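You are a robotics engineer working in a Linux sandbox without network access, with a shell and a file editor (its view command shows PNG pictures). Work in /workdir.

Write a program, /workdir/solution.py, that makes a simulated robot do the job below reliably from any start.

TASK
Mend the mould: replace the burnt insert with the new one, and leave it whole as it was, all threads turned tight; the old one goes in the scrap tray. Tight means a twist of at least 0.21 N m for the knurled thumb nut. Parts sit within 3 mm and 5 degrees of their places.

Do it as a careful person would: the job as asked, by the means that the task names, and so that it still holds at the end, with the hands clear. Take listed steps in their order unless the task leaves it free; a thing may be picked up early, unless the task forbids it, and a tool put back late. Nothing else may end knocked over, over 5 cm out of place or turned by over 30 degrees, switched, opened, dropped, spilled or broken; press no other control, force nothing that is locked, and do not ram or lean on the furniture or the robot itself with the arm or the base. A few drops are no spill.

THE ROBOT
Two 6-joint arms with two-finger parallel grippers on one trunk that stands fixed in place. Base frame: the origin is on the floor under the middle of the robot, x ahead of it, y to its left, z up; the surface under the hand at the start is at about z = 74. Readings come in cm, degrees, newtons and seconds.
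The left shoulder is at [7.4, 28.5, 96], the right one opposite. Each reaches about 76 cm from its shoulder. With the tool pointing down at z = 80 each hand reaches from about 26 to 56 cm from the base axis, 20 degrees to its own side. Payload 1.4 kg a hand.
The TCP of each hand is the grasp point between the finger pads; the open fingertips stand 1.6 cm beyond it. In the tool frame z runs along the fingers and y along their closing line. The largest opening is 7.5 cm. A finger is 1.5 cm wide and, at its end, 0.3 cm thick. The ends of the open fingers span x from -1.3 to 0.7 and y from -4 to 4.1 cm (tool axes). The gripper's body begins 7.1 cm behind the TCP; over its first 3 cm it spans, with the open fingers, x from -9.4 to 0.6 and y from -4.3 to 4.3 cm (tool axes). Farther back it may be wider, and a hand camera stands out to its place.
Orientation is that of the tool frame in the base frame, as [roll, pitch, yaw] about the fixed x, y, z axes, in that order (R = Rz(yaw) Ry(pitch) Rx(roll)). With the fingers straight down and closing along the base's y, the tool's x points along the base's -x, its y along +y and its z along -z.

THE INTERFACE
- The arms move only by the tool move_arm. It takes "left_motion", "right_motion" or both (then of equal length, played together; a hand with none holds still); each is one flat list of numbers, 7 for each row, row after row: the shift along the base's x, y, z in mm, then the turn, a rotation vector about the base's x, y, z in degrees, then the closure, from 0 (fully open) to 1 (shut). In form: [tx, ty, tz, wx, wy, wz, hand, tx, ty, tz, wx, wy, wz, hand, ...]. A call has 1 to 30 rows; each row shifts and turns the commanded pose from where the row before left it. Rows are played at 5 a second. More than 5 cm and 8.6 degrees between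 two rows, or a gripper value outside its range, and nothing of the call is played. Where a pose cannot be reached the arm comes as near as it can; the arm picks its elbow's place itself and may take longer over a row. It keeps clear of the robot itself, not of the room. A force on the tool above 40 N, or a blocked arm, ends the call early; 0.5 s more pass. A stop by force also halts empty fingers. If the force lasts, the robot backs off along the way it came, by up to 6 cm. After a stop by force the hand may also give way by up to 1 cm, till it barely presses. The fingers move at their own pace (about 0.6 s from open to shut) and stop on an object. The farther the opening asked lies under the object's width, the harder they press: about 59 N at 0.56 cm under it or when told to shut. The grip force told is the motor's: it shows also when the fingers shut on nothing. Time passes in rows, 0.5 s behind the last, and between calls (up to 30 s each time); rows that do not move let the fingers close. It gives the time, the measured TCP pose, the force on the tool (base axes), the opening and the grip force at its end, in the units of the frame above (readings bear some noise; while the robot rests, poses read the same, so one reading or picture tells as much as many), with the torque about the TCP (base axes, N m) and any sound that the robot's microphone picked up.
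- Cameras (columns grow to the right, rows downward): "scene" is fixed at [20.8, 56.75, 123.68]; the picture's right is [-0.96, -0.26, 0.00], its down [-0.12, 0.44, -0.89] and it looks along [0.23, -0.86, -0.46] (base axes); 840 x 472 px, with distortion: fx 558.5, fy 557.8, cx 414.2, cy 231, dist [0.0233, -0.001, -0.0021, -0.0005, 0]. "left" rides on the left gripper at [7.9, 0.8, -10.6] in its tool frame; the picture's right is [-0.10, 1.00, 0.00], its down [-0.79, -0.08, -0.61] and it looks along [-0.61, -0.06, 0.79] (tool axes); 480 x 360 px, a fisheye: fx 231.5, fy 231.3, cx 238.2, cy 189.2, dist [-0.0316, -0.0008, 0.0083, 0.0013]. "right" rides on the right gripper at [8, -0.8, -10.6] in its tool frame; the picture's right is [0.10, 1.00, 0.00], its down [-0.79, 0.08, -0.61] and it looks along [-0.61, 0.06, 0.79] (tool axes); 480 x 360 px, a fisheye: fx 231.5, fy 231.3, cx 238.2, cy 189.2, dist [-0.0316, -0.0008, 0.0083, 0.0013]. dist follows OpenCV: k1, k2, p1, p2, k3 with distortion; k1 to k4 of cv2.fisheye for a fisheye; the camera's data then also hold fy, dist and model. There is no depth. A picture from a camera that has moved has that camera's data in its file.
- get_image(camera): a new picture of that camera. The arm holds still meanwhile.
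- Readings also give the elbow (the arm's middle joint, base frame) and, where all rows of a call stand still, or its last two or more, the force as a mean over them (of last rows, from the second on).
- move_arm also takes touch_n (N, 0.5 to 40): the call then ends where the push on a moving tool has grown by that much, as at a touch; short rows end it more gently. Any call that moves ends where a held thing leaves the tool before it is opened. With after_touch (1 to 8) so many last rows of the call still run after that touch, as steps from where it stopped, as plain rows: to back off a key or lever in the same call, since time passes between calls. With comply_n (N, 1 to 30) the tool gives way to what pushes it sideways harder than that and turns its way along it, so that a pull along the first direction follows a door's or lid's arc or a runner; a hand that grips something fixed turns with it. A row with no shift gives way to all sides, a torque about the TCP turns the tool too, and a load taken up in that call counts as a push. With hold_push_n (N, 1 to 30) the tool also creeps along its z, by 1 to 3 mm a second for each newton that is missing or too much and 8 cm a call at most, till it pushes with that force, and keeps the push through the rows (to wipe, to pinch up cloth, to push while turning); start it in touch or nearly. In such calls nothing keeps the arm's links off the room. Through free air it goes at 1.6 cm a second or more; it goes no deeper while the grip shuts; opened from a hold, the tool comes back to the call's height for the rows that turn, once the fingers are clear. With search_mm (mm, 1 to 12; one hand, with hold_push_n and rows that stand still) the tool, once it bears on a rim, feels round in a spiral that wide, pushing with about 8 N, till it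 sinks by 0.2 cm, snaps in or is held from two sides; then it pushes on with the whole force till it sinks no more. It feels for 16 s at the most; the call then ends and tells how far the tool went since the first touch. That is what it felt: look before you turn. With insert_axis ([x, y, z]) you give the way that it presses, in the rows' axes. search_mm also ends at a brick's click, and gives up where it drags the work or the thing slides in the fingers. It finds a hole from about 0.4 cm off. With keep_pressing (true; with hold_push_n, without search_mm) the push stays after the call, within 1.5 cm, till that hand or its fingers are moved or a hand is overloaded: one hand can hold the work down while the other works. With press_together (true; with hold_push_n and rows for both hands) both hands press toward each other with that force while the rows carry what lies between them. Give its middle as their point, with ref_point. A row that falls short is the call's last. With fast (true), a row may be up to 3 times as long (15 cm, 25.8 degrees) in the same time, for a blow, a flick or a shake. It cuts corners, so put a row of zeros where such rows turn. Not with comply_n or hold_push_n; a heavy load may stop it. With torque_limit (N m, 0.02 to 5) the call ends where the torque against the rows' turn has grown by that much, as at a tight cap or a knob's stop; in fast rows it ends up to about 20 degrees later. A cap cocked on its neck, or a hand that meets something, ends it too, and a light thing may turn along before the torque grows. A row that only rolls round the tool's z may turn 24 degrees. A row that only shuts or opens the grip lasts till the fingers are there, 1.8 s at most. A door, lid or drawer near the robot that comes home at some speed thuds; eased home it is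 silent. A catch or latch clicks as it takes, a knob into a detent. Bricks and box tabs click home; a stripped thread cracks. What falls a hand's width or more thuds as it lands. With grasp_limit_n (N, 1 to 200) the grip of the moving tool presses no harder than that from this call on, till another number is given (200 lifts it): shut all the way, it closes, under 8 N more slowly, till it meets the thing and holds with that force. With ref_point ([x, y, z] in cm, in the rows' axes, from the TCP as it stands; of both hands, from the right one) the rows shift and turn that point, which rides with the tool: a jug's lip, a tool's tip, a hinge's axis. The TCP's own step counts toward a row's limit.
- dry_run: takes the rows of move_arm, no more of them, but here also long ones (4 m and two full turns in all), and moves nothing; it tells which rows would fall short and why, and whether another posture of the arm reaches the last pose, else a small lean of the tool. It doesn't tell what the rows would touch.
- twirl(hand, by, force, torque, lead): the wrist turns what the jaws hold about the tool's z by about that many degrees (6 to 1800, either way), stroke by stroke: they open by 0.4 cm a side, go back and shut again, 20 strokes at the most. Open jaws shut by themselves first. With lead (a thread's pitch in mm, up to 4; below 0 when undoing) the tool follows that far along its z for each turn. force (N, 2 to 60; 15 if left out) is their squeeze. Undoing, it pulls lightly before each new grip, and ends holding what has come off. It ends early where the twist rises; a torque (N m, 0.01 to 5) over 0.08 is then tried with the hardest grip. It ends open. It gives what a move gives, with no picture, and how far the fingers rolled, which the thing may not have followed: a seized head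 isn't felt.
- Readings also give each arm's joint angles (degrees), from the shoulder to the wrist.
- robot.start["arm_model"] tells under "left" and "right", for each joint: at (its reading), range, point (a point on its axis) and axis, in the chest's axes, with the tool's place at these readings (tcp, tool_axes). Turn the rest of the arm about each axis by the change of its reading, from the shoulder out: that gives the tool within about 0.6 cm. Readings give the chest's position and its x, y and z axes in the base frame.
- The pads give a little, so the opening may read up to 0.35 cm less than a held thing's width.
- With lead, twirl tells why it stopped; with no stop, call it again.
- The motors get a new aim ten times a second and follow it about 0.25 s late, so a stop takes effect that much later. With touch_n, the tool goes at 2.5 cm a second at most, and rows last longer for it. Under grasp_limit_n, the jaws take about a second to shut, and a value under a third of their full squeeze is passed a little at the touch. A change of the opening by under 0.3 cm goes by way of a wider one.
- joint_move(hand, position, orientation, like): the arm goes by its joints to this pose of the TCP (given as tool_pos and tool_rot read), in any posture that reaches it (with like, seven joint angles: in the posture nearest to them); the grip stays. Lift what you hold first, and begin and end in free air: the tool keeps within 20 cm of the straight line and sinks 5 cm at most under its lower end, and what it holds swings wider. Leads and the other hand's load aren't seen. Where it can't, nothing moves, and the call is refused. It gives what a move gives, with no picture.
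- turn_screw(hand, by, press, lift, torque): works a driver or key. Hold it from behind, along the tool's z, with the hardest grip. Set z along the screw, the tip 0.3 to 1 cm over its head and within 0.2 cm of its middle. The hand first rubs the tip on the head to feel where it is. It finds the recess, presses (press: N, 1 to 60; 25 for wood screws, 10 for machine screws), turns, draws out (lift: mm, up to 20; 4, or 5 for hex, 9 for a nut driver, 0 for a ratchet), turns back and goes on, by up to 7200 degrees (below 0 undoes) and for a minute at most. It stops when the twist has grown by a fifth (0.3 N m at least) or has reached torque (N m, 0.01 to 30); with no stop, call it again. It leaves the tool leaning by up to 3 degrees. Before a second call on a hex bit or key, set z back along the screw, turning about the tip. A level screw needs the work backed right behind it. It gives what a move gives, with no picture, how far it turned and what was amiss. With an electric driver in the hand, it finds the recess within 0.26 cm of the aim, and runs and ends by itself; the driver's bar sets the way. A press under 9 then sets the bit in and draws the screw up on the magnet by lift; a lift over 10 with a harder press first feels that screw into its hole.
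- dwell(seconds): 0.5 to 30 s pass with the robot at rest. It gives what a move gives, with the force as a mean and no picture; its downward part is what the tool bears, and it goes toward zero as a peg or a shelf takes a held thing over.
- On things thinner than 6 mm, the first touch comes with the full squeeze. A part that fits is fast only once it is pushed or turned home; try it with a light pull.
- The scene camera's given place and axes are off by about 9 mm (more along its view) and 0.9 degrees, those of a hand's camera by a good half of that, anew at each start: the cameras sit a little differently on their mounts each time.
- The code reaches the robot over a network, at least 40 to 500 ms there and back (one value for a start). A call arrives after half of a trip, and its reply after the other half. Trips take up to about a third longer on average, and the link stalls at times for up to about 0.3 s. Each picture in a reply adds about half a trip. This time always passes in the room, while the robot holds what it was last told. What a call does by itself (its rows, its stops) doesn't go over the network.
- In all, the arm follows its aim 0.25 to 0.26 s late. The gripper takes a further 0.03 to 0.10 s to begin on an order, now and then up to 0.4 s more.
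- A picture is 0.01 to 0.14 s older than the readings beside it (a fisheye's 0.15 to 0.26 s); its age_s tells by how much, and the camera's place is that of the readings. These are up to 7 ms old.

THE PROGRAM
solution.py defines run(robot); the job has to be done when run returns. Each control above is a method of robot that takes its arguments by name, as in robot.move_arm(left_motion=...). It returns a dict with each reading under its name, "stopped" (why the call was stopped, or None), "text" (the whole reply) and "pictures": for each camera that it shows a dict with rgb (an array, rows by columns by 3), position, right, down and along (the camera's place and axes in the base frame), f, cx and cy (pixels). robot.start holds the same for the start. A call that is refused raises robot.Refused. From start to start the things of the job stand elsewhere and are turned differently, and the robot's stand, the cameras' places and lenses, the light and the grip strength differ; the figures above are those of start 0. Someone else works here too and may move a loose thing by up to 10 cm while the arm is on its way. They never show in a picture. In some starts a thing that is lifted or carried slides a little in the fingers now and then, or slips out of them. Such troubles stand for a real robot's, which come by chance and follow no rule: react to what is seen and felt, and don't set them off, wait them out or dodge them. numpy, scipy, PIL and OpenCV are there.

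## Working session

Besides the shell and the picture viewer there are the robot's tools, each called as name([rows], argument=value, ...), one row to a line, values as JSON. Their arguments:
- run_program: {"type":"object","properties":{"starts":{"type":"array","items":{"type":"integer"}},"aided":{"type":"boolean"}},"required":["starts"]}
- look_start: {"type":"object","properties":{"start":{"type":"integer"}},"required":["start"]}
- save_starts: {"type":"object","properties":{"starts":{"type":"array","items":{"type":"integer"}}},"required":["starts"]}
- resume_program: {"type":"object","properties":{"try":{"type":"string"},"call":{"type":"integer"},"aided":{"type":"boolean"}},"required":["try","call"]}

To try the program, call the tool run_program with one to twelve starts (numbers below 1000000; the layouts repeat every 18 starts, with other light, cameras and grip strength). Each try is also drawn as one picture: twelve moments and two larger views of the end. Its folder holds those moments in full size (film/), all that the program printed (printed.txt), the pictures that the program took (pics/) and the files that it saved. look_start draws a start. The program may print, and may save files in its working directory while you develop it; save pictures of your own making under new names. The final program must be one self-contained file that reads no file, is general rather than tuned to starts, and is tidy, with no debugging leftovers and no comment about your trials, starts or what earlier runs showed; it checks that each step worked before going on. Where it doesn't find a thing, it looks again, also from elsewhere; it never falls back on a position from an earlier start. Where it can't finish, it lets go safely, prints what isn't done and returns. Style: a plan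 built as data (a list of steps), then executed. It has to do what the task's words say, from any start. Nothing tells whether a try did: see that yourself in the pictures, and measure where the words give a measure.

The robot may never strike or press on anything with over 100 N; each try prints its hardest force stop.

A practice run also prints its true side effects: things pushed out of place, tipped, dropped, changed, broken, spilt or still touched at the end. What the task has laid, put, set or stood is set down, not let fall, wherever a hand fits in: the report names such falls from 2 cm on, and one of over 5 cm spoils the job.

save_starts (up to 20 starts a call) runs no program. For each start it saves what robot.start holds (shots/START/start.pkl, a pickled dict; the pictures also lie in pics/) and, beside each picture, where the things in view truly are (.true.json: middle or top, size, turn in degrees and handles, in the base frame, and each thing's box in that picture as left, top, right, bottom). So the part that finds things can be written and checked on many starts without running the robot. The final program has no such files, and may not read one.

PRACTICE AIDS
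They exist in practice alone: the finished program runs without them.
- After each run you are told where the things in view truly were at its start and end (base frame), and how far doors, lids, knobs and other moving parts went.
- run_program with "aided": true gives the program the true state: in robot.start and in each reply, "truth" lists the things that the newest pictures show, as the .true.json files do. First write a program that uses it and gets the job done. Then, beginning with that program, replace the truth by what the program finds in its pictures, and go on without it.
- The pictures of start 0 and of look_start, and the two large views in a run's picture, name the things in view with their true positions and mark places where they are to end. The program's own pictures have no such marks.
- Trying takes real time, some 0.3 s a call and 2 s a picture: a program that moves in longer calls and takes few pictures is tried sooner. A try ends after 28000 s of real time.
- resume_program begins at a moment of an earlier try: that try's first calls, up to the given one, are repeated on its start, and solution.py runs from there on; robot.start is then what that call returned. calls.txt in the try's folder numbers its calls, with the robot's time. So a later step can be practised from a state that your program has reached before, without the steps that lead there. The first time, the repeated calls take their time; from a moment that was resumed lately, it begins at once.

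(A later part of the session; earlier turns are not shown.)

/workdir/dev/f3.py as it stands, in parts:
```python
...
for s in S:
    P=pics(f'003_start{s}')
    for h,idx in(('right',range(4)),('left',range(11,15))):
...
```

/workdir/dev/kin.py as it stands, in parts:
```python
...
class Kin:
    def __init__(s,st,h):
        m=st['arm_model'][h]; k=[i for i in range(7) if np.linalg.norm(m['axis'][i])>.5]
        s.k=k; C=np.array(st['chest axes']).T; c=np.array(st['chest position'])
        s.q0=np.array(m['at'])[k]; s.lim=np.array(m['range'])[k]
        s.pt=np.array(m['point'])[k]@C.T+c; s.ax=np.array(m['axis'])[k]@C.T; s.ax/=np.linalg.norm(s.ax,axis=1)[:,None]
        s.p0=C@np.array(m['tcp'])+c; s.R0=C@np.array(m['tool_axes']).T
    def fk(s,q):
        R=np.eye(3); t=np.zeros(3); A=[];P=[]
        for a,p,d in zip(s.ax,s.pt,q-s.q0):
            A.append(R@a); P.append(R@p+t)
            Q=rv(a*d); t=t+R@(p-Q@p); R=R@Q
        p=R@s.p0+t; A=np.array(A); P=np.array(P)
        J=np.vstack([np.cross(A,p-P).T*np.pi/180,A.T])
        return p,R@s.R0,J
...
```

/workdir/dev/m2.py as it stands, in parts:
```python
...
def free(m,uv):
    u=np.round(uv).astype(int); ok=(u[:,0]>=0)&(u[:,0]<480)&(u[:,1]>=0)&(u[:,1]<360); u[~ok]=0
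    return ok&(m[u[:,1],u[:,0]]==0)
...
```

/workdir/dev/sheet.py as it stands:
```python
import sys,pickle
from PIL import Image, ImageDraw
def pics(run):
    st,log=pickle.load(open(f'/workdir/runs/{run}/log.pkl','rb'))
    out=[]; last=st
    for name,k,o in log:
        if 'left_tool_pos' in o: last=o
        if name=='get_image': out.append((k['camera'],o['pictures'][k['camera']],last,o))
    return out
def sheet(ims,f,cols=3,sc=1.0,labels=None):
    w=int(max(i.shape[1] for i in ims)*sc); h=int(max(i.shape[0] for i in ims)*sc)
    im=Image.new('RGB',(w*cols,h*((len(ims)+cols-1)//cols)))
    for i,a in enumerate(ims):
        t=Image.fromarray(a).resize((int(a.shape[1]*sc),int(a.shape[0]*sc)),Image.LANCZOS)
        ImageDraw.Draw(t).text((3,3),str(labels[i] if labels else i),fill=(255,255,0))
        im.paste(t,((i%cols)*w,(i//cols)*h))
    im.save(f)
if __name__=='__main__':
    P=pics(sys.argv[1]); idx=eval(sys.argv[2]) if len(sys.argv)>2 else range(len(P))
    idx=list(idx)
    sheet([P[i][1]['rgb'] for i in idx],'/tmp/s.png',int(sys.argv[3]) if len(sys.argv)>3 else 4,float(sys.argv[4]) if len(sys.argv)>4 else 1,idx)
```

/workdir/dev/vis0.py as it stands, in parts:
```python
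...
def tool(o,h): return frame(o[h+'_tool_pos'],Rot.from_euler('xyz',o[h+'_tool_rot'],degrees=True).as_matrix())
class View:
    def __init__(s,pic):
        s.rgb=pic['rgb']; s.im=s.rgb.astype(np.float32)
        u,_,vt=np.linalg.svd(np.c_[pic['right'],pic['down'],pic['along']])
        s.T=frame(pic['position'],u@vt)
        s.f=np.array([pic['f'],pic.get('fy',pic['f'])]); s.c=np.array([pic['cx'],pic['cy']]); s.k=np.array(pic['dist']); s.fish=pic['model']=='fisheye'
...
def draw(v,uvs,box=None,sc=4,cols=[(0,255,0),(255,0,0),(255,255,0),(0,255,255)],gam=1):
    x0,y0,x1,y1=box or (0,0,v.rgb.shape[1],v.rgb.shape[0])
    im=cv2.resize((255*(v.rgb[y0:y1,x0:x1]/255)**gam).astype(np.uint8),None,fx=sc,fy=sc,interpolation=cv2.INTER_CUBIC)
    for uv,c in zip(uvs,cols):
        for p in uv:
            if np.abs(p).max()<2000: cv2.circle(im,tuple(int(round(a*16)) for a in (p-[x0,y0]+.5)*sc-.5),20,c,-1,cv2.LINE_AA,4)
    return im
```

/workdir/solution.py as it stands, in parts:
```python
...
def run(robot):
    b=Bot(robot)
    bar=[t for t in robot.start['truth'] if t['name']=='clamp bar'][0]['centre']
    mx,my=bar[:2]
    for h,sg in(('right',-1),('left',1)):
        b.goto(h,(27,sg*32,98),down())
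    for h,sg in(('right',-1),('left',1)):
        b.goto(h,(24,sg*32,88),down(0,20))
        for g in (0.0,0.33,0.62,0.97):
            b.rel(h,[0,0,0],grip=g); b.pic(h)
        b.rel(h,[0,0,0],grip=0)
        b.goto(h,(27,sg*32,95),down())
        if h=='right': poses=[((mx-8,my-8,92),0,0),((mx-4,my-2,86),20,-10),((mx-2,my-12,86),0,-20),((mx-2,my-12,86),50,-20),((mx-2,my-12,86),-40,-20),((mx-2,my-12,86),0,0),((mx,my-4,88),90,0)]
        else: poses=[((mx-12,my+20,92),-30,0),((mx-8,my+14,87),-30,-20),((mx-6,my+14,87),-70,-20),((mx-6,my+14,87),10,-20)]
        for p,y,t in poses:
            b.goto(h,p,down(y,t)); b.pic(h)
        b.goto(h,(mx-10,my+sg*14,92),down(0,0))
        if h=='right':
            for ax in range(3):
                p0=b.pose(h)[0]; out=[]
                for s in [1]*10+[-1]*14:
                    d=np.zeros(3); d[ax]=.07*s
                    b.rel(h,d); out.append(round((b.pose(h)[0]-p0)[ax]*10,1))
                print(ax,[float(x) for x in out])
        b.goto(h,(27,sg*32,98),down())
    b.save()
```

View /tmp/s.png

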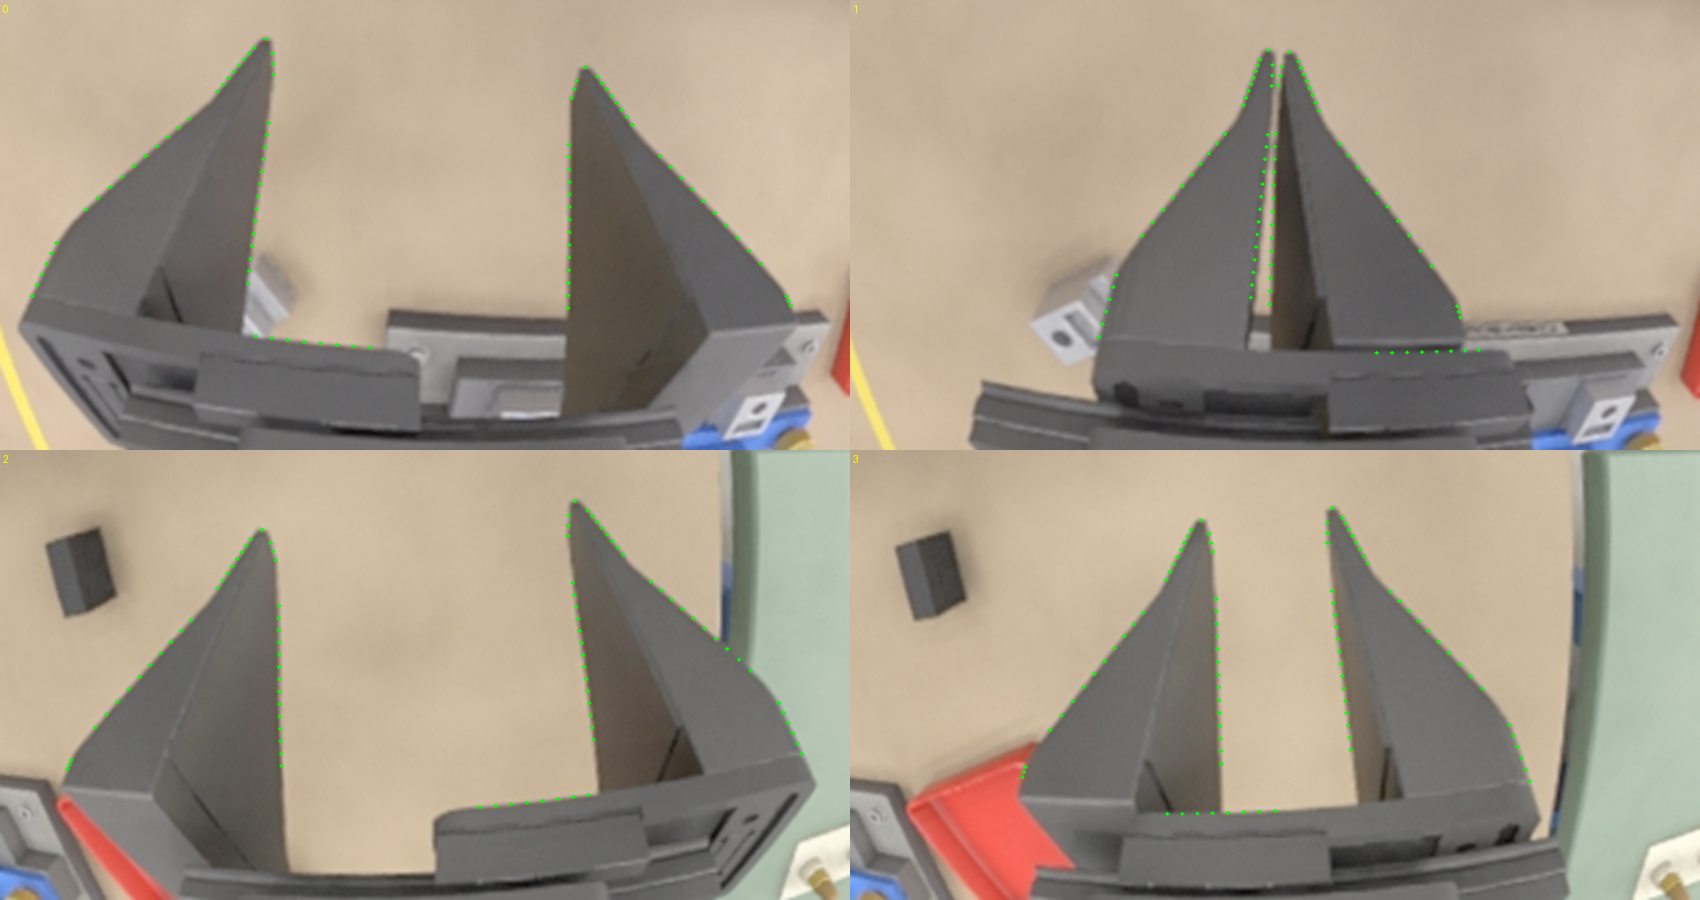

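```bash
mkdir -p /workdir/dev/src; cd /workdir/dev
cat > src/10_geometry.py <<'EOF'
import itertools

import cv2
import numpy as np
from scipy.spatial.transform import Rotation

# ---------------------------------------------------------------- geometry (cm, degrees)

RAD = np.pi / 180
UP = np.array([0.0, 0.0, 1.0])


def rot(vector):
    return Rotation.from_rotvec(vector, degrees=True).as_matrix()


def rotvec(matrix):
    return Rotation.from_matrix(matrix).as_rotvec(degrees=True)


def pose(place=(0, 0, 0), axes=None):
    result = np.eye(4)
    result[:3, 3] = place
    if axes is not None:
        result[:3, :3] = axes
    return result


def shift(x=0.0, y=0.0, z=0.0):
    return pose((x, y, z))


def spin(degrees):
    return pose(axes=rot((0, 0, degrees)))


def inverse(frame):
    return pose(-frame[:3, :3].T @ frame[:3, 3], frame[:3, :3].T)


def apply(frame, points):
    return np.asarray(points, float) @ frame[:3, :3].T + frame[:3, 3]


def nudged(frame, step):
    """The frame shifted by step[:3] and turned about its own origin by step[3:], in outer axes."""
    return pose(frame[:3, 3] + step[:3], rot(step[3:]) @ frame[:3, :3])


def gap(frame, goal):
    """The step that takes frame to goal."""
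    return np.r_[goal[:3, 3] - frame[:3, 3], rotvec(goal[:3, :3] @ frame[:3, :3].T)]


def heading(frame):
    return np.degrees(np.arctan2(frame[1, 0] - frame[0, 1], frame[0, 0] + frame[1, 1]))


def lean(frame):
    return np.degrees(np.arccos(np.clip(frame[2, 2], -1, 1)))


def levelled(frame, z):
    return shift(frame[0, 3], frame[1, 3], z) @ spin(heading(frame))


def wrap(degrees):
    return (degrees + 180) % 360 - 180


def norm(vector):
    return float(np.linalg.norm(vector))


def grid(*axes):
    return np.array(list(itertools.product(*axes)), float)


def span(half, step):
    count = int(round(half / step))
    return np.arange(-count, count + 1) * step


def hand_down(yaw=0.0, tilt=0.0):
    """Tool pose with the fingers down, the camera behind them as seen along yaw, and the
    wrist leaning towards the camera by tilt."""
    return spin(yaw) @ pose(axes=rot((0, -tilt, 0)) @ np.diag([-1.0, 1.0, -1.0]))
EOF
cat > src/20_vision.py <<'EOF'
# ---------------------------------------------------------------- pictures and edge fitting


def line(start, end, count, margin=0.1):
    """Edge samples, one row each: a point and the edge's direction."""
    start, end = np.array(start, float), np.array(end, float)
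    share = np.linspace(margin, 1 - margin, count)[:, None] if count > 1 else 0.5
    points = np.atleast_2d(start + (end - start) * share)
    return np.c_[points, np.tile((end - start) / norm(end - start), (count, 1))]


def circle(centre, radius, count):
    angle = np.arange(count) * 2 * np.pi / count
    cos, sin, zero = np.cos(angle), np.sin(angle), np.zeros(count)
    return np.c_[np.c_[cos, sin, zero] * radius + centre, -sin, cos, zero]


def rectangle(x0, x1, y0, y1, z, along_x, along_y):
    corners = [(x0, y0, z), (x1, y0, z), (x1, y1, z), (x0, y1, z)]
    counts = (along_x, along_y) * 2
    return np.vstack([line(corners[i], corners[(i + 1) % 4], counts[i]) for i in range(4)])


def moved(frame, edges):
    return np.c_[apply(frame, edges[:, :3]), edges[:, 3:6] @ frame[:3, :3].T]


def behind(points, eye, boxes):
    """Which points are hidden from the eye by boxes (x0, x1, y0, y1, z0, z1)."""
    boxes = np.array(boxes, float)
    way = eye - points
    way = np.where(np.abs(way) < 1e-9, 1e-9, way)[:, None]
    low = (boxes[None, :, 0::2] + 0.03 - points[:, None]) / way
    high = (boxes[None, :, 1::2] - 0.03 - points[:, None]) / way
    enter, leave = np.minimum(low, high).max(2), np.maximum(low, high).min(2)
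    return ((enter < leave) & (leave > 0) & (enter < 1)).any(1)


class View:
    """One picture with its lens, its place in the world and the pixels that show the room."""

    def __init__(self, picture):
        self.rgb = np.asarray(picture["rgb"]).astype(np.float32)
        u, _, vt = np.linalg.svd(np.c_[picture["right"], picture["down"], picture["along"]])
        self.eye = pose(picture["position"], u @ vt)
        self.focal = np.array([picture["f"], picture.get("fy", picture["f"])], float)
        self.centre = np.array([picture["cx"], picture["cy"]], float)
        self.lens = np.r_[picture.get("dist", []), np.zeros(5)][:5]
        self.fisheye = picture.get("model") == "fisheye"
        height, width = self.rgb.shape[:2]
        self.free = np.zeros((height, width), np.uint8)
        self.free[3:-3, 3:-3] = 1
        if self.fisheye:
            rows, columns = np.mgrid[:height, :width]
            radius = np.hypot(columns - self.centre[0], rows - self.centre[1])
            black = (self.rgb.max(2) < 6) & (radius > 0.85 * self.focal[0])
            rim = np.percentile(radius[black], 2) if black.sum() > 2000 else radius.max()
            self.free[radius > rim - 6] = 0
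        self.slopes = {}

    def project(self, points):
        """Pixels of points given in the camera's axes."""
        x, y, z = np.moveaxis(points, -1, 0)
        k = self.lens
        if self.fisheye:
            radius = np.hypot(x, y) + 1e-9
            angle = np.arctan2(radius, z)
            a2 = np.minimum(angle * angle, 2.0)
            scale = angle * (1 + a2 * (k[0] + a2 * (k[1] + a2 * (k[2] + a2 * k[3])))) / radius
            flat = x * scale, y * scale
        else:
            x, y = x / np.maximum(z, 1e-3), y / np.maximum(z, 1e-3)
            r2 = np.minimum(x * x + y * y, 2.0)
            scale = 1 + r2 * (k[0] + r2 * (k[1] + r2 * k[4]))
            flat = (x * scale + 2 * k[2] * x * y + k[3] * (r2 + 2 * x * x),
                    y * scale + k[2] * (r2 + 2 * y * y) + 2 * k[3] * x * y)
        return np.stack(flat, -1) * self.focal + self.centre

    def pixels(self, points):
        return self.project(apply(inverse(self.eye), points))

    def trace(self, edges):
        """Pixels and unit normals of edge samples given in the world."""
        at = self.pixels(edges[..., :3])
        along = self.pixels(edges[..., :3] + 0.01 * edges[..., 3:6]) - at
        along /= np.linalg.norm(along, axis=-1, keepdims=True) + 1e-12
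        return at, np.stack([along[..., 1], -along[..., 0]], -1)

    def lookup(self, image, at):
        limit = np.array(image.shape[1::-1]) - 1
        whole = np.clip(np.round(at), 0, limit).astype(int)
        return image[whole[..., 1], whole[..., 0]]

    def shows(self, at):
        return self.lookup(self.free, at) > 0

    def hide(self, points, margin=2):
        """Take the outline of a convex body, given by world points, out of the free pixels."""
        hull = cv2.convexHull(np.clip(self.pixels(points), -2000, 2000).astype(np.int32))
        cv2.fillConvexPoly(self.free, hull, 0)
        cv2.polylines(self.free, [hull], True, 0, 2 * margin + 1)

    def slope(self, blur):
        if blur not in self.slopes:
            soft = cv2.GaussianBlur(np.sqrt(self.rgb + 16) * 20, (0, 0), blur)
            self.slopes[blur] = [cv2.Sobel(soft, -1, *order) * blur / 8 for order in ((1, 0), (0, 1))]
        return self.slopes[blur]

    def support(self, edges, blur, signed=False):
        """How well whole sets of edge samples (sets x samples x 6) lie on edges of the picture."""
        scores = []
        for part in np.array_split(edges, 1 + edges[..., 0].size // 200000):
            at, normal = self.trace(part)
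            dx, dy = (self.lookup(image, at) for image in self.slope(blur))
            across = dx * normal[..., :1] + dy * normal[..., 1:]
            if signed:
                value = np.tanh(across.mean(-1) / 25)
            else:
                along = dx * normal[..., 1:] - dy * normal[..., :1]
                excess = np.linalg.norm(across, axis=-1) - np.linalg.norm(along, axis=-1)
                value = np.tanh(np.maximum(excess, 0) / 20)
            seen = self.shows(at)
            scores.append((value * seen).sum(-1) / (seen.sum(-1) + 0.15 * seen.shape[-1]))
        return np.concatenate(scores)

    def nearest_edges(self, at, normal, reach, signed=False):
        """Distance along each normal to the picture's edge there, and that edge's strength."""
        steps = np.arange(-reach - 1, reach + 1.01, 0.5)
        along = np.c_[-normal[:, 1], normal[:, 0]]
        profile = 0
        for side in (-1, 0, 1):
            spots = (at[:, None] + steps[None, :, None] * normal[:, None] + side * along[:, None])
            profile = profile + cv2.remap(self.rgb, spots.astype(np.float32), None, cv2.INTER_CUBIC) / 3
        change = profile[:, 2:] - profile[:, :-2]
        change = change.mean(2) * 1.7 if signed else np.linalg.norm(change, axis=2)
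        inner = change[:, 1:-1]
        peaks = (inner >= change[:, 2:]) & (inner > change[:, :-2]) & (inner > 0)
        merit = np.sqrt(np.abs(inner)) * peaks * np.exp(-(steps[2:-2] / reach) ** 2)
        best, rows = merit.argmax(1) + 1, np.arange(len(at))
        before, peak, after = (change[rows, best + k] for k in (-1, 0, 1))
        offset = steps[1:-1][best] + 0.25 * (before - after) / np.minimum(before - 2 * peak + after, -1e-6)
        return offset, peak * (merit.max(1) > 0)


class Fit:
    """A pose found in pictures: share is the part of the visible edge samples that agree with it."""

    def __init__(self, frame, share=0.0, count=0, spread=None):
        self.pose, self.share, self.count = frame, share, count
        self.spread = np.eye(6) * 1e4 if spread is None else spread


def fit_edges(sights, start, prior, sigma, reaches=(4, 3, 2, 1.5), signed=False):
    """Pose of a body that lays its edges on those of the pictures.

    sights lists (view, function of the body's pose that gives the visible edge samples in
    body axes); prior and sigma say where the pose is expected and how surely.
    """
    frame, stiff = start, np.diag(1 / np.array(sigma, float) ** 2)
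    for reach in reaches:
        matches, visible = [], 0
        for view, edges_of in sights:
            edges = edges_of(frame)
            at, normal = view.trace(moved(frame, edges))
            seen = view.shows(at)
            if seen.any():
                offset, strength = view.nearest_edges(at[seen], normal[seen], reach, signed)
                found = strength > 6
                goal = at[seen] + offset[:, None] * normal[seen]
                matches.append((view, edges[seen][found, :3], goal[found], normal[seen][found]))
                visible += seen.sum()
        if sum(len(match[1]) for match in matches) < 8:
            return Fit(start)

        def misses(trial):
            return np.concatenate([((view.pixels(apply(trial, points)) - goal) * normal).sum(1)
                                   for view, points, goal, normal in matches])

        for _ in range(3):
            miss = misses(frame)
            slopes = np.array([(misses(nudged(frame, step)) - miss) / 1e-3 for step in np.eye(6) * 1e-3]).T
            weight = 1 / (1 + (miss / (0.3 * reach)) ** 2) / 0.6 ** 2
            information = slopes.T @ (slopes * weight[:, None]) + stiff
            pull = stiff @ gap(frame, prior) - slopes.T @ (miss * weight)
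            frame = nudged(frame, np.linalg.solve(information, pull))
    count = int((np.abs(misses(frame)) < 0.8).sum())
    return Fit(frame, count / visible, count, np.linalg.inv(information))


def best_poses(view, edges, poses, blur, keep, signed=False):
    """The few poses under which the edge samples get most support, unlike one another."""
    poses = np.asarray(poses)
    axes = np.swapaxes(poses[:, :3, :3], 1, 2)
    placed = np.concatenate([edges[:, :3] @ axes + poses[:, None, :3, 3], edges[:, 3:6] @ axes], -1)
    order = np.argsort(-view.support(placed, blur, signed))[:60 * keep]
    chosen = []
    for index in order:
        at = view.pixels(placed[index, :, :3])
        if all(np.linalg.norm(at - other, axis=1).mean() > 2.5 * blur for other, _ in chosen):
            chosen.append((at, poses[index]))
        if len(chosen) == keep:
            break
    return [frame for _, frame in chosen]


def varied(frame, steps):
    """The frame nudged by each of many steps."""
    poses = np.tile(frame, (len(steps), 1, 1))
    poses[:, :3, :3] = rot(steps[:, 3:]) @ frame[:3, :3]
    poses[:, :3, 3] += steps[:, :3]
    return poses
EOF
cat > src/30_shapes.py <<'EOF'
# ---------------------------------------------------------------- shapes of the parts and the fingers
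# Each part's origin lies in the middle of its underside, z up. The mould's y runs along its
# bar; an insert's x points from its body to its heel.

TABLE_Z = 74.0
SEAT_Z, BLOCK_Z, BAR_Z, NUT_Z = 2.0, 4.0, 4.27, 5.07
STUD_Y, POCKET_X, POCKET_Y = 12.8, 3.1, 7.5
NUT_RADIUS, NUT_HEIGHT = 1.42, 2.11


class Shape:
    """Edges that show in pictures, and boxes that fill the body."""

    def __init__(self, edges, boxes):
        self.edges, self.boxes = np.vstack(edges), np.array(boxes, float)

    def outline(self, eye):
        return self.edges

    def corners(self):
        return np.vstack([grid(box[:2], box[2:4], box[4:]) for box in self.boxes])

    def visible(self, frame, eye, others=()):
        """Edge samples that neither the body nor the others, (shape, pose) each, hide from the eye."""
        local = apply(inverse(frame), eye)
        edges = self.outline(local)
        edges = edges[~behind(edges[:, :3], local, self.boxes)]
        for shape, where in others:
            back = inverse(where)
            edges = edges[~behind(apply(back @ frame, edges[:, :3]), apply(back, eye), shape.boxes)]
        return edges


def insert_shape(marks):
    edges = [rectangle(-2.3, 1.3, -1.61, 1.61, 4.0, 6, 6), line((2.3, -1.6, 2.27), (2.3, 1.6, 2.27), 5),
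             rectangle(-2.3, 2.3, -1.6, 1.6, 0.0, 4, 3)]
    for y in (-1.6, 1.6):
        edges += [line((1.3, y, 2.27), (2.3, y, 2.27), 2, 0.3), line((-2.3, y, 0), (-2.3, y, 4), 4, 0.15),
                  line((1.3, y, 2.27), (1.3, y, 4), 2, 0.3), line((2.3, y, 0), (2.3, y, 2.27), 2, 0.3)]
    if marks:
        edges += [circle((-1.19, 0, 4.0), 0.57, 10), rectangle(-0.21, 0.9, -1.19, 1.19, 4.0, 1, 4)]
    return Shape(edges, [(-2.3, 1.3, -1.6, 1.6, 0, 4.0), (-2.3, 2.3, -1.6, 1.6, 0, 2.27)])


def mould_shape():
    edges = [rectangle(-7.4, 7.4, -15.18, 15.18, 1.95, 14, 28), rectangle(-5.89, 5.89, -11.2, 11.2, BLOCK_Z, 14, 22)]
    for end in (-1, 1):
        edges.append(line((-2, end * 14.77, BAR_Z), (2, end * 14.77, BAR_Z), 4))
        for side in (-1, 1):
            edges += [circle((side * 5.8, end * 13.5, 2.56), 0.22, 6),
                      line((side * 2, end * 11.2, BAR_Z), (side * 2, end * 14.77, BAR_Z), 4)]
    return Shape(edges, [(-7.4, 7.4, -15.18, 15.18, 0, 1.95), (-5.89, 5.89, -11.2, 11.2, 0, BLOCK_Z),
                         (-2, 2, -14.77, -11.2, 0, BAR_Z), (-2, 2, 11.2, 14.77, 0, BAR_Z)])


MOULD = mould_shape()
INSERT, BURNT = insert_shape(True), insert_shape(False)
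BAR = Shape([rectangle(-1.65, 1.65, -14.6, 14.6, 0.8, 5, 30), rectangle(-0.58, 0.58, -8.44, 8.44, 4.0, 3, 16)],
            [(-1.65, 1.65, -14.6, 14.6, 0, 0.8), (-0.58, 0.58, -8.44, 8.44, 0, 4.0)])
NUT = Shape([circle((0, 0, NUT_HEIGHT), NUT_RADIUS, 28), circle((0, 0, NUT_HEIGHT), 0.41, 12)],
            [(-1.3, 1.3, -0.6, 0.6, 0, NUT_HEIGHT), (-0.6, 0.6, -1.3, 1.3, 0, NUT_HEIGHT),
             (-1.05, 1.05, -1.05, 1.05, 0, NUT_HEIGHT)])
POCKETS = [shift(side * POCKET_X, row * POCKET_Y, SEAT_Z) @ spin(0 if side < 0 else 180)
           for side in (-1, 1) for row in (-1, 0, 1)]

# Outlines of the right hand's shut fingers in tool axes: the side that the finger opens to,
# the corners, and the samples between them. The left hand is the mirror image.
FINGER_OUTLINES = [
    (-1, [(0.34, -2.52, -6.43), (0.61, -2.36, -5.01), (0.67, -0.72, -1.23), (0.60, -0.26, 1.53),
          (0.58, -0.02, 1.71), (-0.71, 0.06, 1.38), (-4.35, -0.15, -2.93)], [6, 10, 8, 1, 3, 14]),
    (1, [(-4.40, 0.17, -3.11), (-0.68, 0.01, 1.46), (0.59, 0.06, 1.60), (0.63, 0.30, 1.55),
         (0.65, 0.78, -1.17), (0.66, 2.53, -5.39), (0.62, 2.55, -5.90)], [14, 3, 1, 8, 10, 3]),
    (-1, [(0.66, 1.0, -6.36), (0.68, 3.2, -6.37)], [8]),
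]
FINGER_PIECES = [
    [(0.65, 0, 1.6), (0.65, 0.3, 1.6), (-0.7, 0, 1.5), (-0.7, 0.3, 1.5),
     (0.65, 0, -1.2), (0.65, 0.78, -1.2), (-2.9, 0, -1.2), (-2.9, 0.4, -1.2)],
    [(0.65, 0, -1.2), (0.65, 0.78, -1.2), (-2.9, 0, -1.2), (0.65, 2.55, -5.2),
     (-7.0, 0, -5.4), (0.65, 0, -7.2), (0.65, 2.55, -7.2), (-7.0, 2.55, -7.2)],
]


def finger_edges(side, width):
    edges = []
    for way, corners, counts in FINGER_OUTLINES:
        corners = np.array(corners) + (0, way * width / 2, 0)
        for start, end, count in zip(corners, corners[1:], counts):
            edges.append(line(start, end, count, 0.15 if count > 3 else 0.3))
    edges = np.vstack(edges if width > 7 else edges[:-1])
    return edges * (1, -1, 1, -1, 1, -1) if side == "left" else edges


def gripper_pieces(side, width):
    """Convex pieces, as points in tool axes, that cover what the hand's camera sees of the hand."""
    mirror = (1, -1 if side == "left" else 1, 1)
    pieces = [(np.array(piece) + (0, width / 2, 0)) * (1, way, 1) for piece in FINGER_PIECES for way in (-1, 1)]
    pieces.append(grid((0.7, -1), np.linspace(-2.5, 3.7, 5) - width / 2, (-6.35, -8)))
    pieces += [grid((0.7, -4), (y, y + 2.2), (-7.5, -12)) for y in (-4.4, -2.2, 0, 2.2)]
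    return [piece * mirror for piece in pieces]


def find_camera_mount(side, shots):
    """The camera's pose in tool axes, from pictures (view, jaw opening) of the fingers.
    Each view comes with its eye at the nominal mount."""
    nominal = shots[0][0].eye
    for view, _ in shots:
        view.eye = np.eye(4)
    guess = inverse(nominal)
    steps = grid(*[span(1.2, 0.15)] * 3, [0], [0], [0])
    view, width = shots[0]
    start = best_poses(view, finger_edges(side, width), varied(guess, steps), 1.5, 1, signed=True)[0]
    sights = [(view, lambda _, width=width: finger_edges(side, width)) for view, width in shots]
    fit = fit_edges(sights, start, guess, [0.5] * 3 + [0.35] * 3, signed=True)
    fit.pose = inverse(fit.pose)
    return fit
EOF
cat > build.py <<'EOF'
import glob,sys,os
D=os.path.dirname(os.path.abspath(__file__))
def source(): return '\n\n'.join(open(f).read().strip('\n')+'\n' for f in sorted(glob.glob(D+'/src/*.py')))
if __name__=='__main__':
    s=source(); open(D+'/sol.py','w').write(s)
    for f in sys.argv[1:]: s+='\n\n'+open(f).read()
    open(D+'/../solution.py','w').write(s)
EOF
cat > k1.py <<'EOF'
import build; exec(build.source())
from sheet import *; from kin import Kin; from vis0 import tool; import vis0
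import pickle,time
np.set_printoptions(precision=2,suppress=True,linewidth=160)
out=[]; ims=[]
for s in [0,1,2,3,6,7,8,9,11,13]:
    P=pics(f'003_start{s}'); st=pickle.load(open(f'/workdir/runs/003_start{s}/log.pkl','rb'))[0]
    bar=[t for t in st['truth'] if t['name']=='clamp bar'][0]['centre']; M=shift(bar[0],bar[1],74)
    parts=[(MOULD,M),(BAR,M@shift(z=BAR_Z))]+[(NUT,M@shift(0,y,NUT_Z)) for y in(-12.8,12.8)]+[(BURNT if i==1 else INSERT,M@p) for i,p in enumerate(POCKETS)]
    for h,fi,mi in(('right',(0,2),range(4,11)),('left',(11,13),range(15,19))):
        shots=[]
        for i in fi:
            v=View(P[i][1]); v.eye=inverse(tool(P[i][2],h))@v.eye; shots.append((v,P[i][2][h+'_width']))
        nom=shots[0][0].eye
        f=find_camera_mount(h,shots); C=f.pose; print(s,h,gap(nom,C),round(f.share,2),end=' | ')
        rows=[]
        for i in mi:
            v=View(P[i][1]); T=tool(P[i][2],h); v.eye=T@C
            for pc in gripper_pieces(h,P[i][2][h+'_width']): v.hide(apply(T,pc))
            E=np.vstack([moved(w,sh.visible(w,v.eye[:3,3],[p for p in parts if p[1] is not w])) for sh,w in parts])
            E=moved(inverse(M),E)
            cands=[v.eye@c@inverse(v.eye)@M for c in varied(np.eye(4),grid([0],[0],[-1,0,1],span(6,.75),span(6,.75),span(4,2)))]
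            fs=[fit_edges([(v,lambda _:E)],c,M,[2]*3+[5]*3) for c in best_poses(v,E[::2],cands,1.5,3)]
            f=max(fs,key=lambda f:f.count); true=M@inverse(f.pose)@T
            print(round(f.share,2),end=' ')
            rows.append((P[i][2],T,true,f.share))
            if s==3 and i in(4,6,16,18):
                im=v.rgb.copy(); im[v.free==0]*=[1,.4,.4]; v.rgb=im.astype(np.uint8); ims.append(vis0.draw(v,[v.trace(moved(f.pose,E))[0]],None,1.6))
        print()
        out.append((s,h,st['arm_model'],st['chest axes'],st['chest position'],[( {k:v for k,v in r[0].items() if k!='pictures'},)+r[1:] for r in rows]))
pickle.dump(out,open('k1.pkl','wb')); sheet(ims,'/tmp/s.png',2)
EOF
time python3 k1.py
```

```text
0 right [-0.52 -0.18  0.25 -0.21  0.51 -0.43] 1.0 | 0.96 0.97 0.95 0.95 0.96 0.94 0.88 
0 left [-0.22 -0.44  0.15 -0.02 -0.04  0.  ] 0.99 | 0.95 0.92 0.92 0.94 
1 right [ 0.28 -0.15 -0.21 -0.14  0.19  0.03] 1.0 | 0.96 0.97 0.95 0.92 0.97 0.93 0.79 
1 left [-0.2   0.05  0.23 -0.31  0.43  0.05] 0.99 | 0.94 0.97 0.89 0.96 
2 right [-0.02 -0.27  0.35 -0.03  0.41 -0.11] 0.98 | 0.97 0.97 0.94 0.95 0.97 0.95 0.87 
2 left [ 0.61  0.38 -0.36  0.05 -0.44  0.19] 0.99 | 0.93 0.88 0.89 0.87 
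3 right [-0.28  0.02  0.18  0.2   0.14 -0.25] 1.0 | 0.97 0.96 0.96 0.95 0.98 0.95 0.85 
3 left [ 0.05 -0.73  0.45 -0.42  0.14  0.17] 0.99 | 0.93 0.9 0.92 0.93 
6 right [-0.28 -0.05  0.53 -0.25  0.19 -0.01] 0.99 | 0.94 0.96 0.95 0.93 0.94 0.91 0.83 
6 left [ 0.74  0.3  -0.25  0.13  0.07 -0.7 ] 0.98 | 0.96 0.94 0.95 0.97 
7 right [ 0.74  0.46 -0.39 -0.46 -0.09  0.  ] 1.0 | 0.97 0.97 0.96 0.95 0.96 0.95 0.87 
7 left [-0.11  0.04  0.56 -0.14 -0.63 -0.19] 0.98 | 0.95 0.92 0.91 0.93 
8 right [-0.19 -0.54 -0.24  0.14 -0.27 -0.12] 0.99 | 0.96 0.98 0.95 0.97 0.96 0.94 0.87 
8 left [-0.11  0.22 -0.21 -0.03  0.14  0.31] 0.99 | 0.93 0.88 0.9 0.94 
9 right [ 0.37  0.37 -0.09  0.49  0.01 -0.76] 1.0 | 0.96 0.96 0.97 0.93 0.97 0.94 0.88 
9 left [ 0.73 -0.26 -0.88 -0.2   0.09 -0.24] 0.95 | 0.94 0.9 0.9 0.9 
11 right [ 0.25  0.18 -0.49 -0.58 -0.64 -0.56] 0.99 | 0.98 0.98 0.96 0.95 0.97 0.96 0.87 
11 left [ 0.22 -0.37 -0.51 -0.24 -0.42  0.06] 0.99 | 0.93 0.96 0.94 0.96 
13 right [0.41 0.09 0.06 0.19 0.25 0.22] 1.0 | 0.98 0.97 0.96 0.97 0.95 0.94 0.88 
13 left [ 0.67  0.81  0.33 -0.59 -0.3  -0.25] 0.99 | 0.95 0.94 0.65 0.96 
real	1m19.302s
user	1m16.972s
sys	0m1.936s
```

View /tmp/s.png

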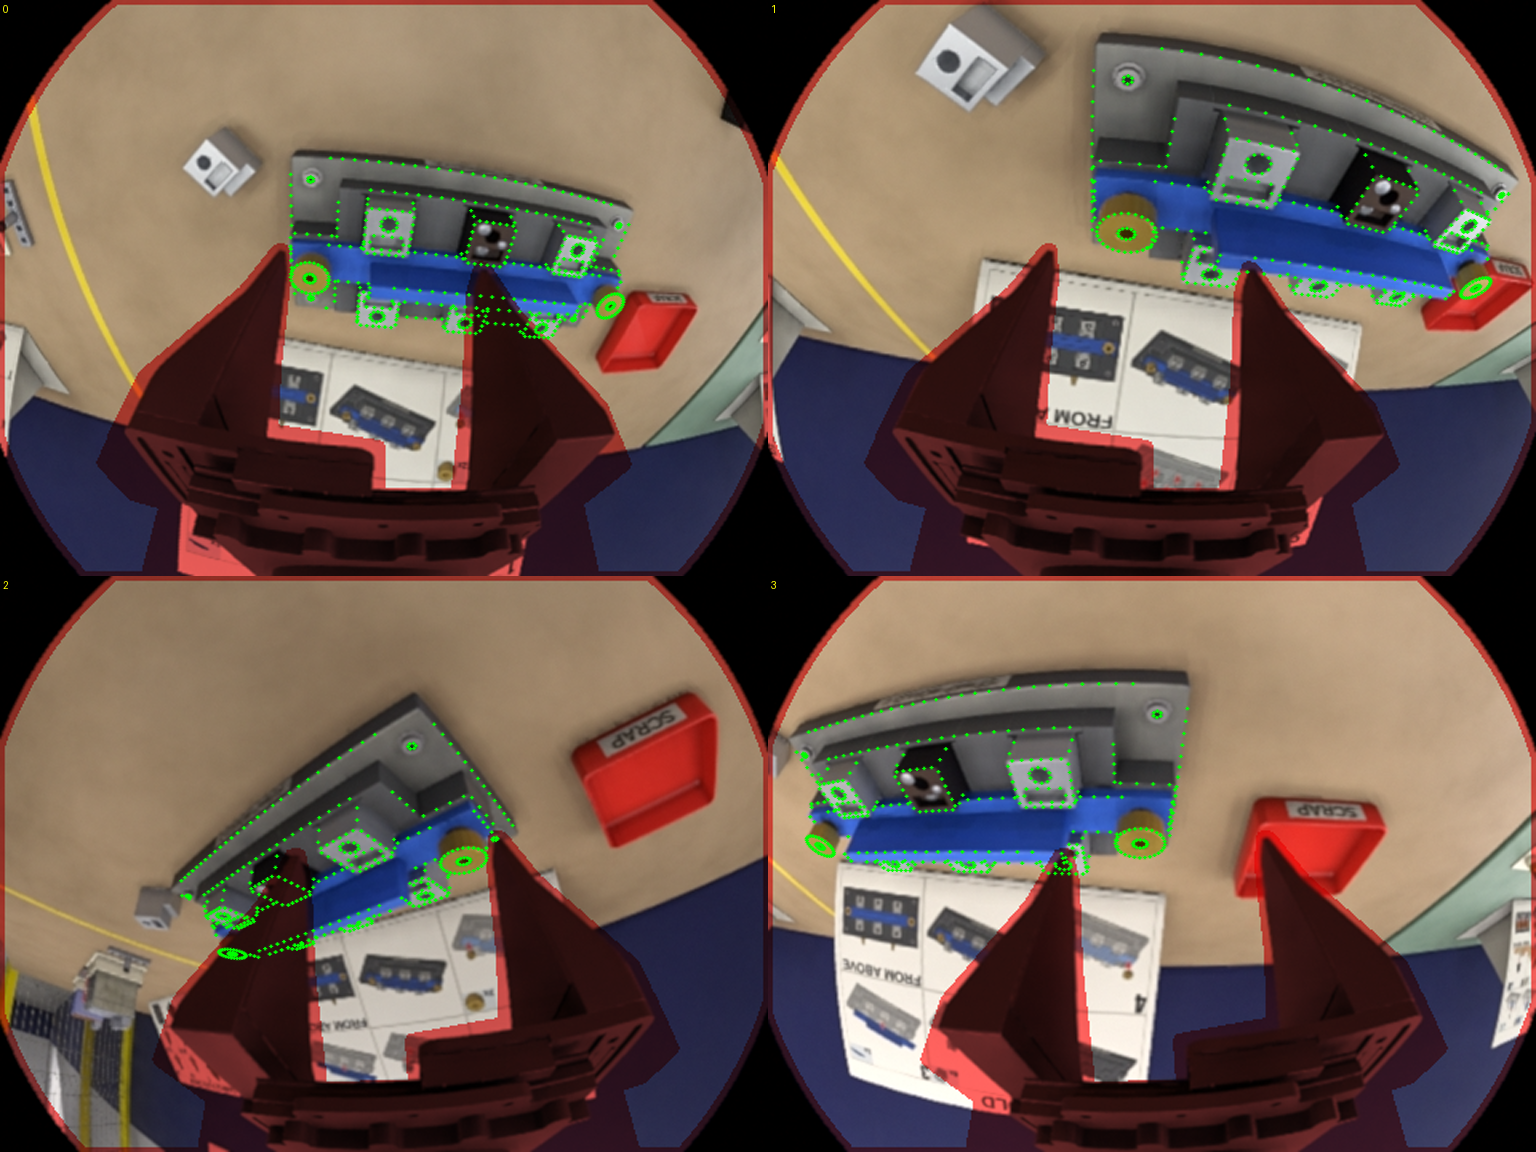

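```bash
cd /workdir/dev; cat > k2.py <<'EOF'
import build; exec(build.source())
from kin import Kin
import pickle
np.set_printoptions(precision=2,suppress=True,linewidth=170)
out=pickle.load(open('k1.pkl','rb'))
allr={}
for s,h,am,ca,cp,rows in out:
    K=Kin({'arm_model':am,'chest axes':ca,'chest position':cp},h)
    D=[]
    for o,T,true,sh in rows:
        if sh<.75: continue
        q=np.array(o[h+'_joint angles'])[K.k]; p,R,J=K.fk(q); e=gap(T,true); D.append((q,J,e,np.linalg.solve(J,e)))
    if s in(0,3,7):
        print(s,h)
        for q,J,e,dq in D: print('  ',q.round(0),e,dq)
    W=np.array([10,10,10,3,3,3])
    A=np.vstack([J*W[:,None] for q,J,e,_ in D]); b=np.concatenate([e*W for q,J,e,_ in D])
    x=np.linalg.lstsq(A,b,rcond=None)[0]; r=(b-A@x).reshape(-1,6)/W
    print(s,h,'dq',x,'rms',np.sqrt((r**2).mean(0)))
EOF
python3 k2.py
```

```text
0 right
   [ 7. 25. 88. 67. 90.  7.] [ 0.12 -0.18  0.09 -1.93 -0.44 -0.14] [ 0.56 -0.02 -0.25  0.06  1.98  0.68]
   [17. 30. 91. 49. 89. -3.] [ 0.04 -0.21  0.2  -1.9  -0.4  -0.54] [ 0.5  -0.04 -0.41  0.6   2.09  0.69]
   [  2.  25. 104.  32.  90.   1.] [-0.08  0.2   0.03 -1.56  0.24 -0.38] [ 1.01  0.05 -0.18  0.42  1.92  0.8 ]
   [ -0.  25. 101.  41.  75. -48.] [-0.07  0.08  0.09 -1.84  0.33 -0.3 ] [ 0.96 -0.05 -0.28  0.44  2.09  0.8 ]
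   [  3.  24. 102.  38. 103.  41.] [-0.04 -0.09  0.14 -1.49 -0.09 -0.39] [ 0.55 -0.17 -0.04  0.29  1.7   0.51]
   [ 1. 41. 76. 63. 90.  2.] [ 0.1   0.04  0.1  -2.01 -0.44 -0.17] [ 0.79 -0.22  0.07 -0.23  2.02  0.97]
   [ 18.  40.  74.  66.  90. -72.] [ 0.11 -0.07  0.25 -2.29 -0.33 -0.31] [ 0.72  0.62 -1.2   0.97  2.26  1.06]
0 right dq [ 0.73 -0.03 -0.21  0.28  2.01  0.78] rms [0.09 0.13 0.05 0.17 0.24 0.19]
0 left
   [41. 40. 64. 76. 89. 11.] [ 0.06 -0.46 -0.18  0.5  -2.54  0.49] [ 1.12 -0.95  1.64 -2.3   2.05  1.6 ]
   [45. 39. 76. 45. 95. 14.] [-0.08 -0.41  0.17 -0.09 -2.3   0.7 ] [ 1.04 -1.12  1.75 -2.21  2.04  1.14]
   [ 42.  42.  72.  48.  81. -26.] [-0.29 -0.5   0.1   0.36 -2.36  0.79] [ 1.39 -1.37  2.31 -2.67  2.45  1.51]
   [ 44.  45.  67.  56. 106.  52.] [-0.12 -0.4   0.12 -0.1  -2.41  0.53] [ 1.05 -1.41  2.44 -2.49  1.92  1.23]
0 left dq [ 1.14 -1.2   2.02 -2.4   2.09  1.34] rms [0.08 0.08 0.03 0.07 0.17 0.15]
1 right dq [-0.6   3.5  -5.03  5.55 -0.01 -1.23] rms [0.22 0.23 0.17 0.25 0.39 0.15]
1 left dq [-1.01  3.77 -5.41  6.19  1.64 -1.88] rms [0.24 0.07 0.11 0.23 0.3  0.18]
2 right dq [-1.02  0.57 -0.76  1.12 -1.31  1.78] rms [0.1  0.11 0.06 0.21 0.28 0.24]
2 left dq [-0.7  -1.91  2.76 -2.88 -2.23  0.54] rms [0.11 0.07 0.02 0.18 0.18 0.17]
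3 right
   [ 6. 36. 69. 74. 90.  6.] [ 0.06 -0.08 -0.01  0.58 -2.81  0.09] [-0.21 -3.03  4.46 -4.28 -0.27 -0.29]
   [15. 42. 73. 56. 89. -4.] [-0.01  0.17  0.18  0.71 -2.61  0.16] [ 0.21 -2.87  4.47 -4.3  -0.01  0.05]
   [ 1. 33. 90. 37. 90.  1.] [-0.02  0.02  0.38  0.13 -2.67  0.35] [-0.01 -2.55  3.64 -3.76 -0.18 -0.32]
   [ -0.  36.  84.  47.  75. -48.] [ 0.01  0.08  0.43  0.1  -2.74  0.33] [ 0.05 -2.69  3.74 -3.72 -0.18 -0.25]
   [  2.  35.  86.  43. 103.  40.] [-0.01 -0.11  0.4   0.55 -2.64  0.32] [-0.33 -2.67  3.77 -3.86 -0.6  -0.51]
   [ 1. 55. 50. 74. 90.  2.] [ 0.1   0.06  0.06  0.16 -3.01  0.19] [ 0.05 -4.26  7.28 -6.03 -0.1  -0.15]
   [ 16.  54.  50.  77.  90. -74.] [-0.06  0.25  0.03  0.63 -2.07  0.13] [ 0.3  -3.34  5.98 -4.8  -0.03  0.17]
3 right dq [ 0.01 -2.61  3.93 -3.84 -0.21 -0.16] rms [0.19 0.1  0.15 0.17 0.29 0.08]
3 left
   [37. 54. 37. 88. 90.  7.] [ 0.45 -0.99  0.59 -3.41 -4.   -1.76] [ 0.67 -5.39  7.81 -7.65 -0.32 -1.09]
   [41. 48. 63. 50. 94. 10.] [-0.2  -0.48  0.3  -1.46 -2.46 -2.09] [ 0.69 -3.02  5.15 -5.04  0.01 -1.49]
   [ 39.  53.  51.  58.  80. -30.] [-0.22 -0.64  0.32 -1.79 -3.02 -2.05] [ 0.82 -4.26  7.59 -6.58  0.08 -1.34]
   [ 40.  58.  43.  65. 105.  48.] [-0.4  -0.39  0.26 -1.49 -1.99 -2.08] [ 0.62 -5.2   9.53 -7.19 -0.21 -1.5 ]
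3 left dq [ 0.67 -4.1   6.96 -6.23 -0.19 -1.46] rms [0.24 0.22 0.31 0.69 0.74 0.18]
6 right dq [ 0.02  2.78 -4.22  4.54  1.91 -2.02] rms [0.26 0.18 0.13 0.23 0.42 0.3 ]
6 left dq [ 0.75 -3.61  4.24 -4.38  0.56  2.35] rms [0.05 0.12 0.04 0.24 0.19 0.46]
7 right
   [28. 36. 71. 73. 90. 28.] [ 0.32 -0.4  -0.04 -0.24  0.47  2.63] [-0.44  1.09 -1.58  1.04 -0.03 -3.07]
   [34. 46. 67. 58. 92. 14.] [ 0.26 -0.56 -0.1  -1.04  0.92  2.43] [-0.54  1.31 -2.07  1.98 -0.14 -2.99]
   [23. 31. 94. 37. 98. 21.] [ 0.01 -0.25 -0.1  -1.27  0.87  2.93] [-0.08  0.79 -1.13  1.21 -0.15 -3.15]
   [ 21.  30.  93.  38.  80. -27.] [ 0.12 -0.18 -0.04 -1.12  0.09  2.61] [ 0.03  0.69 -1.13  1.38  0.16 -2.8 ]
   [ 24.  33.  89.  49. 108.  62.] [-0.12 -0.4  -0.1  -0.92  1.73  2.62] [-0.43  0.82 -1.21  1.36 -0.4  -3.18]
   [20. 48. 64. 68. 91. 20.] [ 0.18 -0.21  0.05 -0.2   0.69  2.68] [-0.11  1.27 -2.26  1.68 -0.06 -2.78]
   [ 34.  63.  31.  86.  90. -55.] [ 0.5  -0.23 -0.06 -0.71  1.08  2.49] [-0.42  4.58 -8.64  5.33 -0.01 -2.92]
7 right dq [-0.3   0.83 -1.23  1.15 -0.11 -3.01] rms [0.18 0.12 0.05 0.2  0.27 0.19]
7 left
   [23. 20. 94. 66. 90. -7.] [ 0.14 -0.46 -0.01 -1.73 -3.61 -1.93] [ 0.75 -3.11  3.56 -4.45 -0.17 -1.18]
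   [ 28.  20. 107.  33.  89.  -2.] [-0.02 -0.52  0.62 -1.16 -3.75 -2.  ] [ 1.   -3.07  3.38 -4.14  0.37 -1.2 ]
   [ 26.  25.  99.  41.  76. -42.] [ 0.05 -0.57  0.58 -1.33 -4.03 -1.91] [ 0.91 -3.19  3.79 -4.55  0.26 -1.14]
   [ 28.  24. 100.  39. 102.  36.] [-0.2  -0.46  0.59 -0.91 -3.28 -2.09] [ 1.   -3.2   3.74 -4.13  0.39 -1.28]
7 left dq [ 0.89 -3.13  3.62 -4.32  0.16 -1.25] rms [0.07 0.05 0.04 0.26 0.09 0.12]
8 right dq [-0.66  1.02 -1.53  1.71 -0.45  2.21] rms [0.14 0.12 0.05 0.13 0.29 0.13]
8 left dq [ 1.1  -1.17  1.67 -2.28  1.56  0.52] rms [0.07 0.08 0.04 0.21 0.18 0.19]
9 right dq [-0.74  0.34 -0.57  0.72 -0.68  2.47] rms [0.11 0.08 0.05 0.21 0.3  0.15]
9 left dq [ 0.69 -1.33  2.56 -3.4  -0.11 -2.9 ] rms [0.09 0.13 0.03 0.26 0.24 0.25]
11 right dq [ 0.15  0.16 -0.36  0.32  0.55  0.13] rms [0.1  0.07 0.02 0.09 0.23 0.12]
11 left dq [-0.    0.5  -0.6   0.95  1.72  1.63] rms [0.13 0.11 0.03 0.08 0.25 0.16]
13 right dq [ 0.21  1.78 -2.63  2.52  1.28 -1.75] rms [0.17 0.12 0.07 0.23 0.27 0.11]
13 left dq [-1.34 -1.32  1.82 -1.25 -2.3   3.7 ] rms [0.08 0.01 0.03 0.15 0.07 0.17]
```

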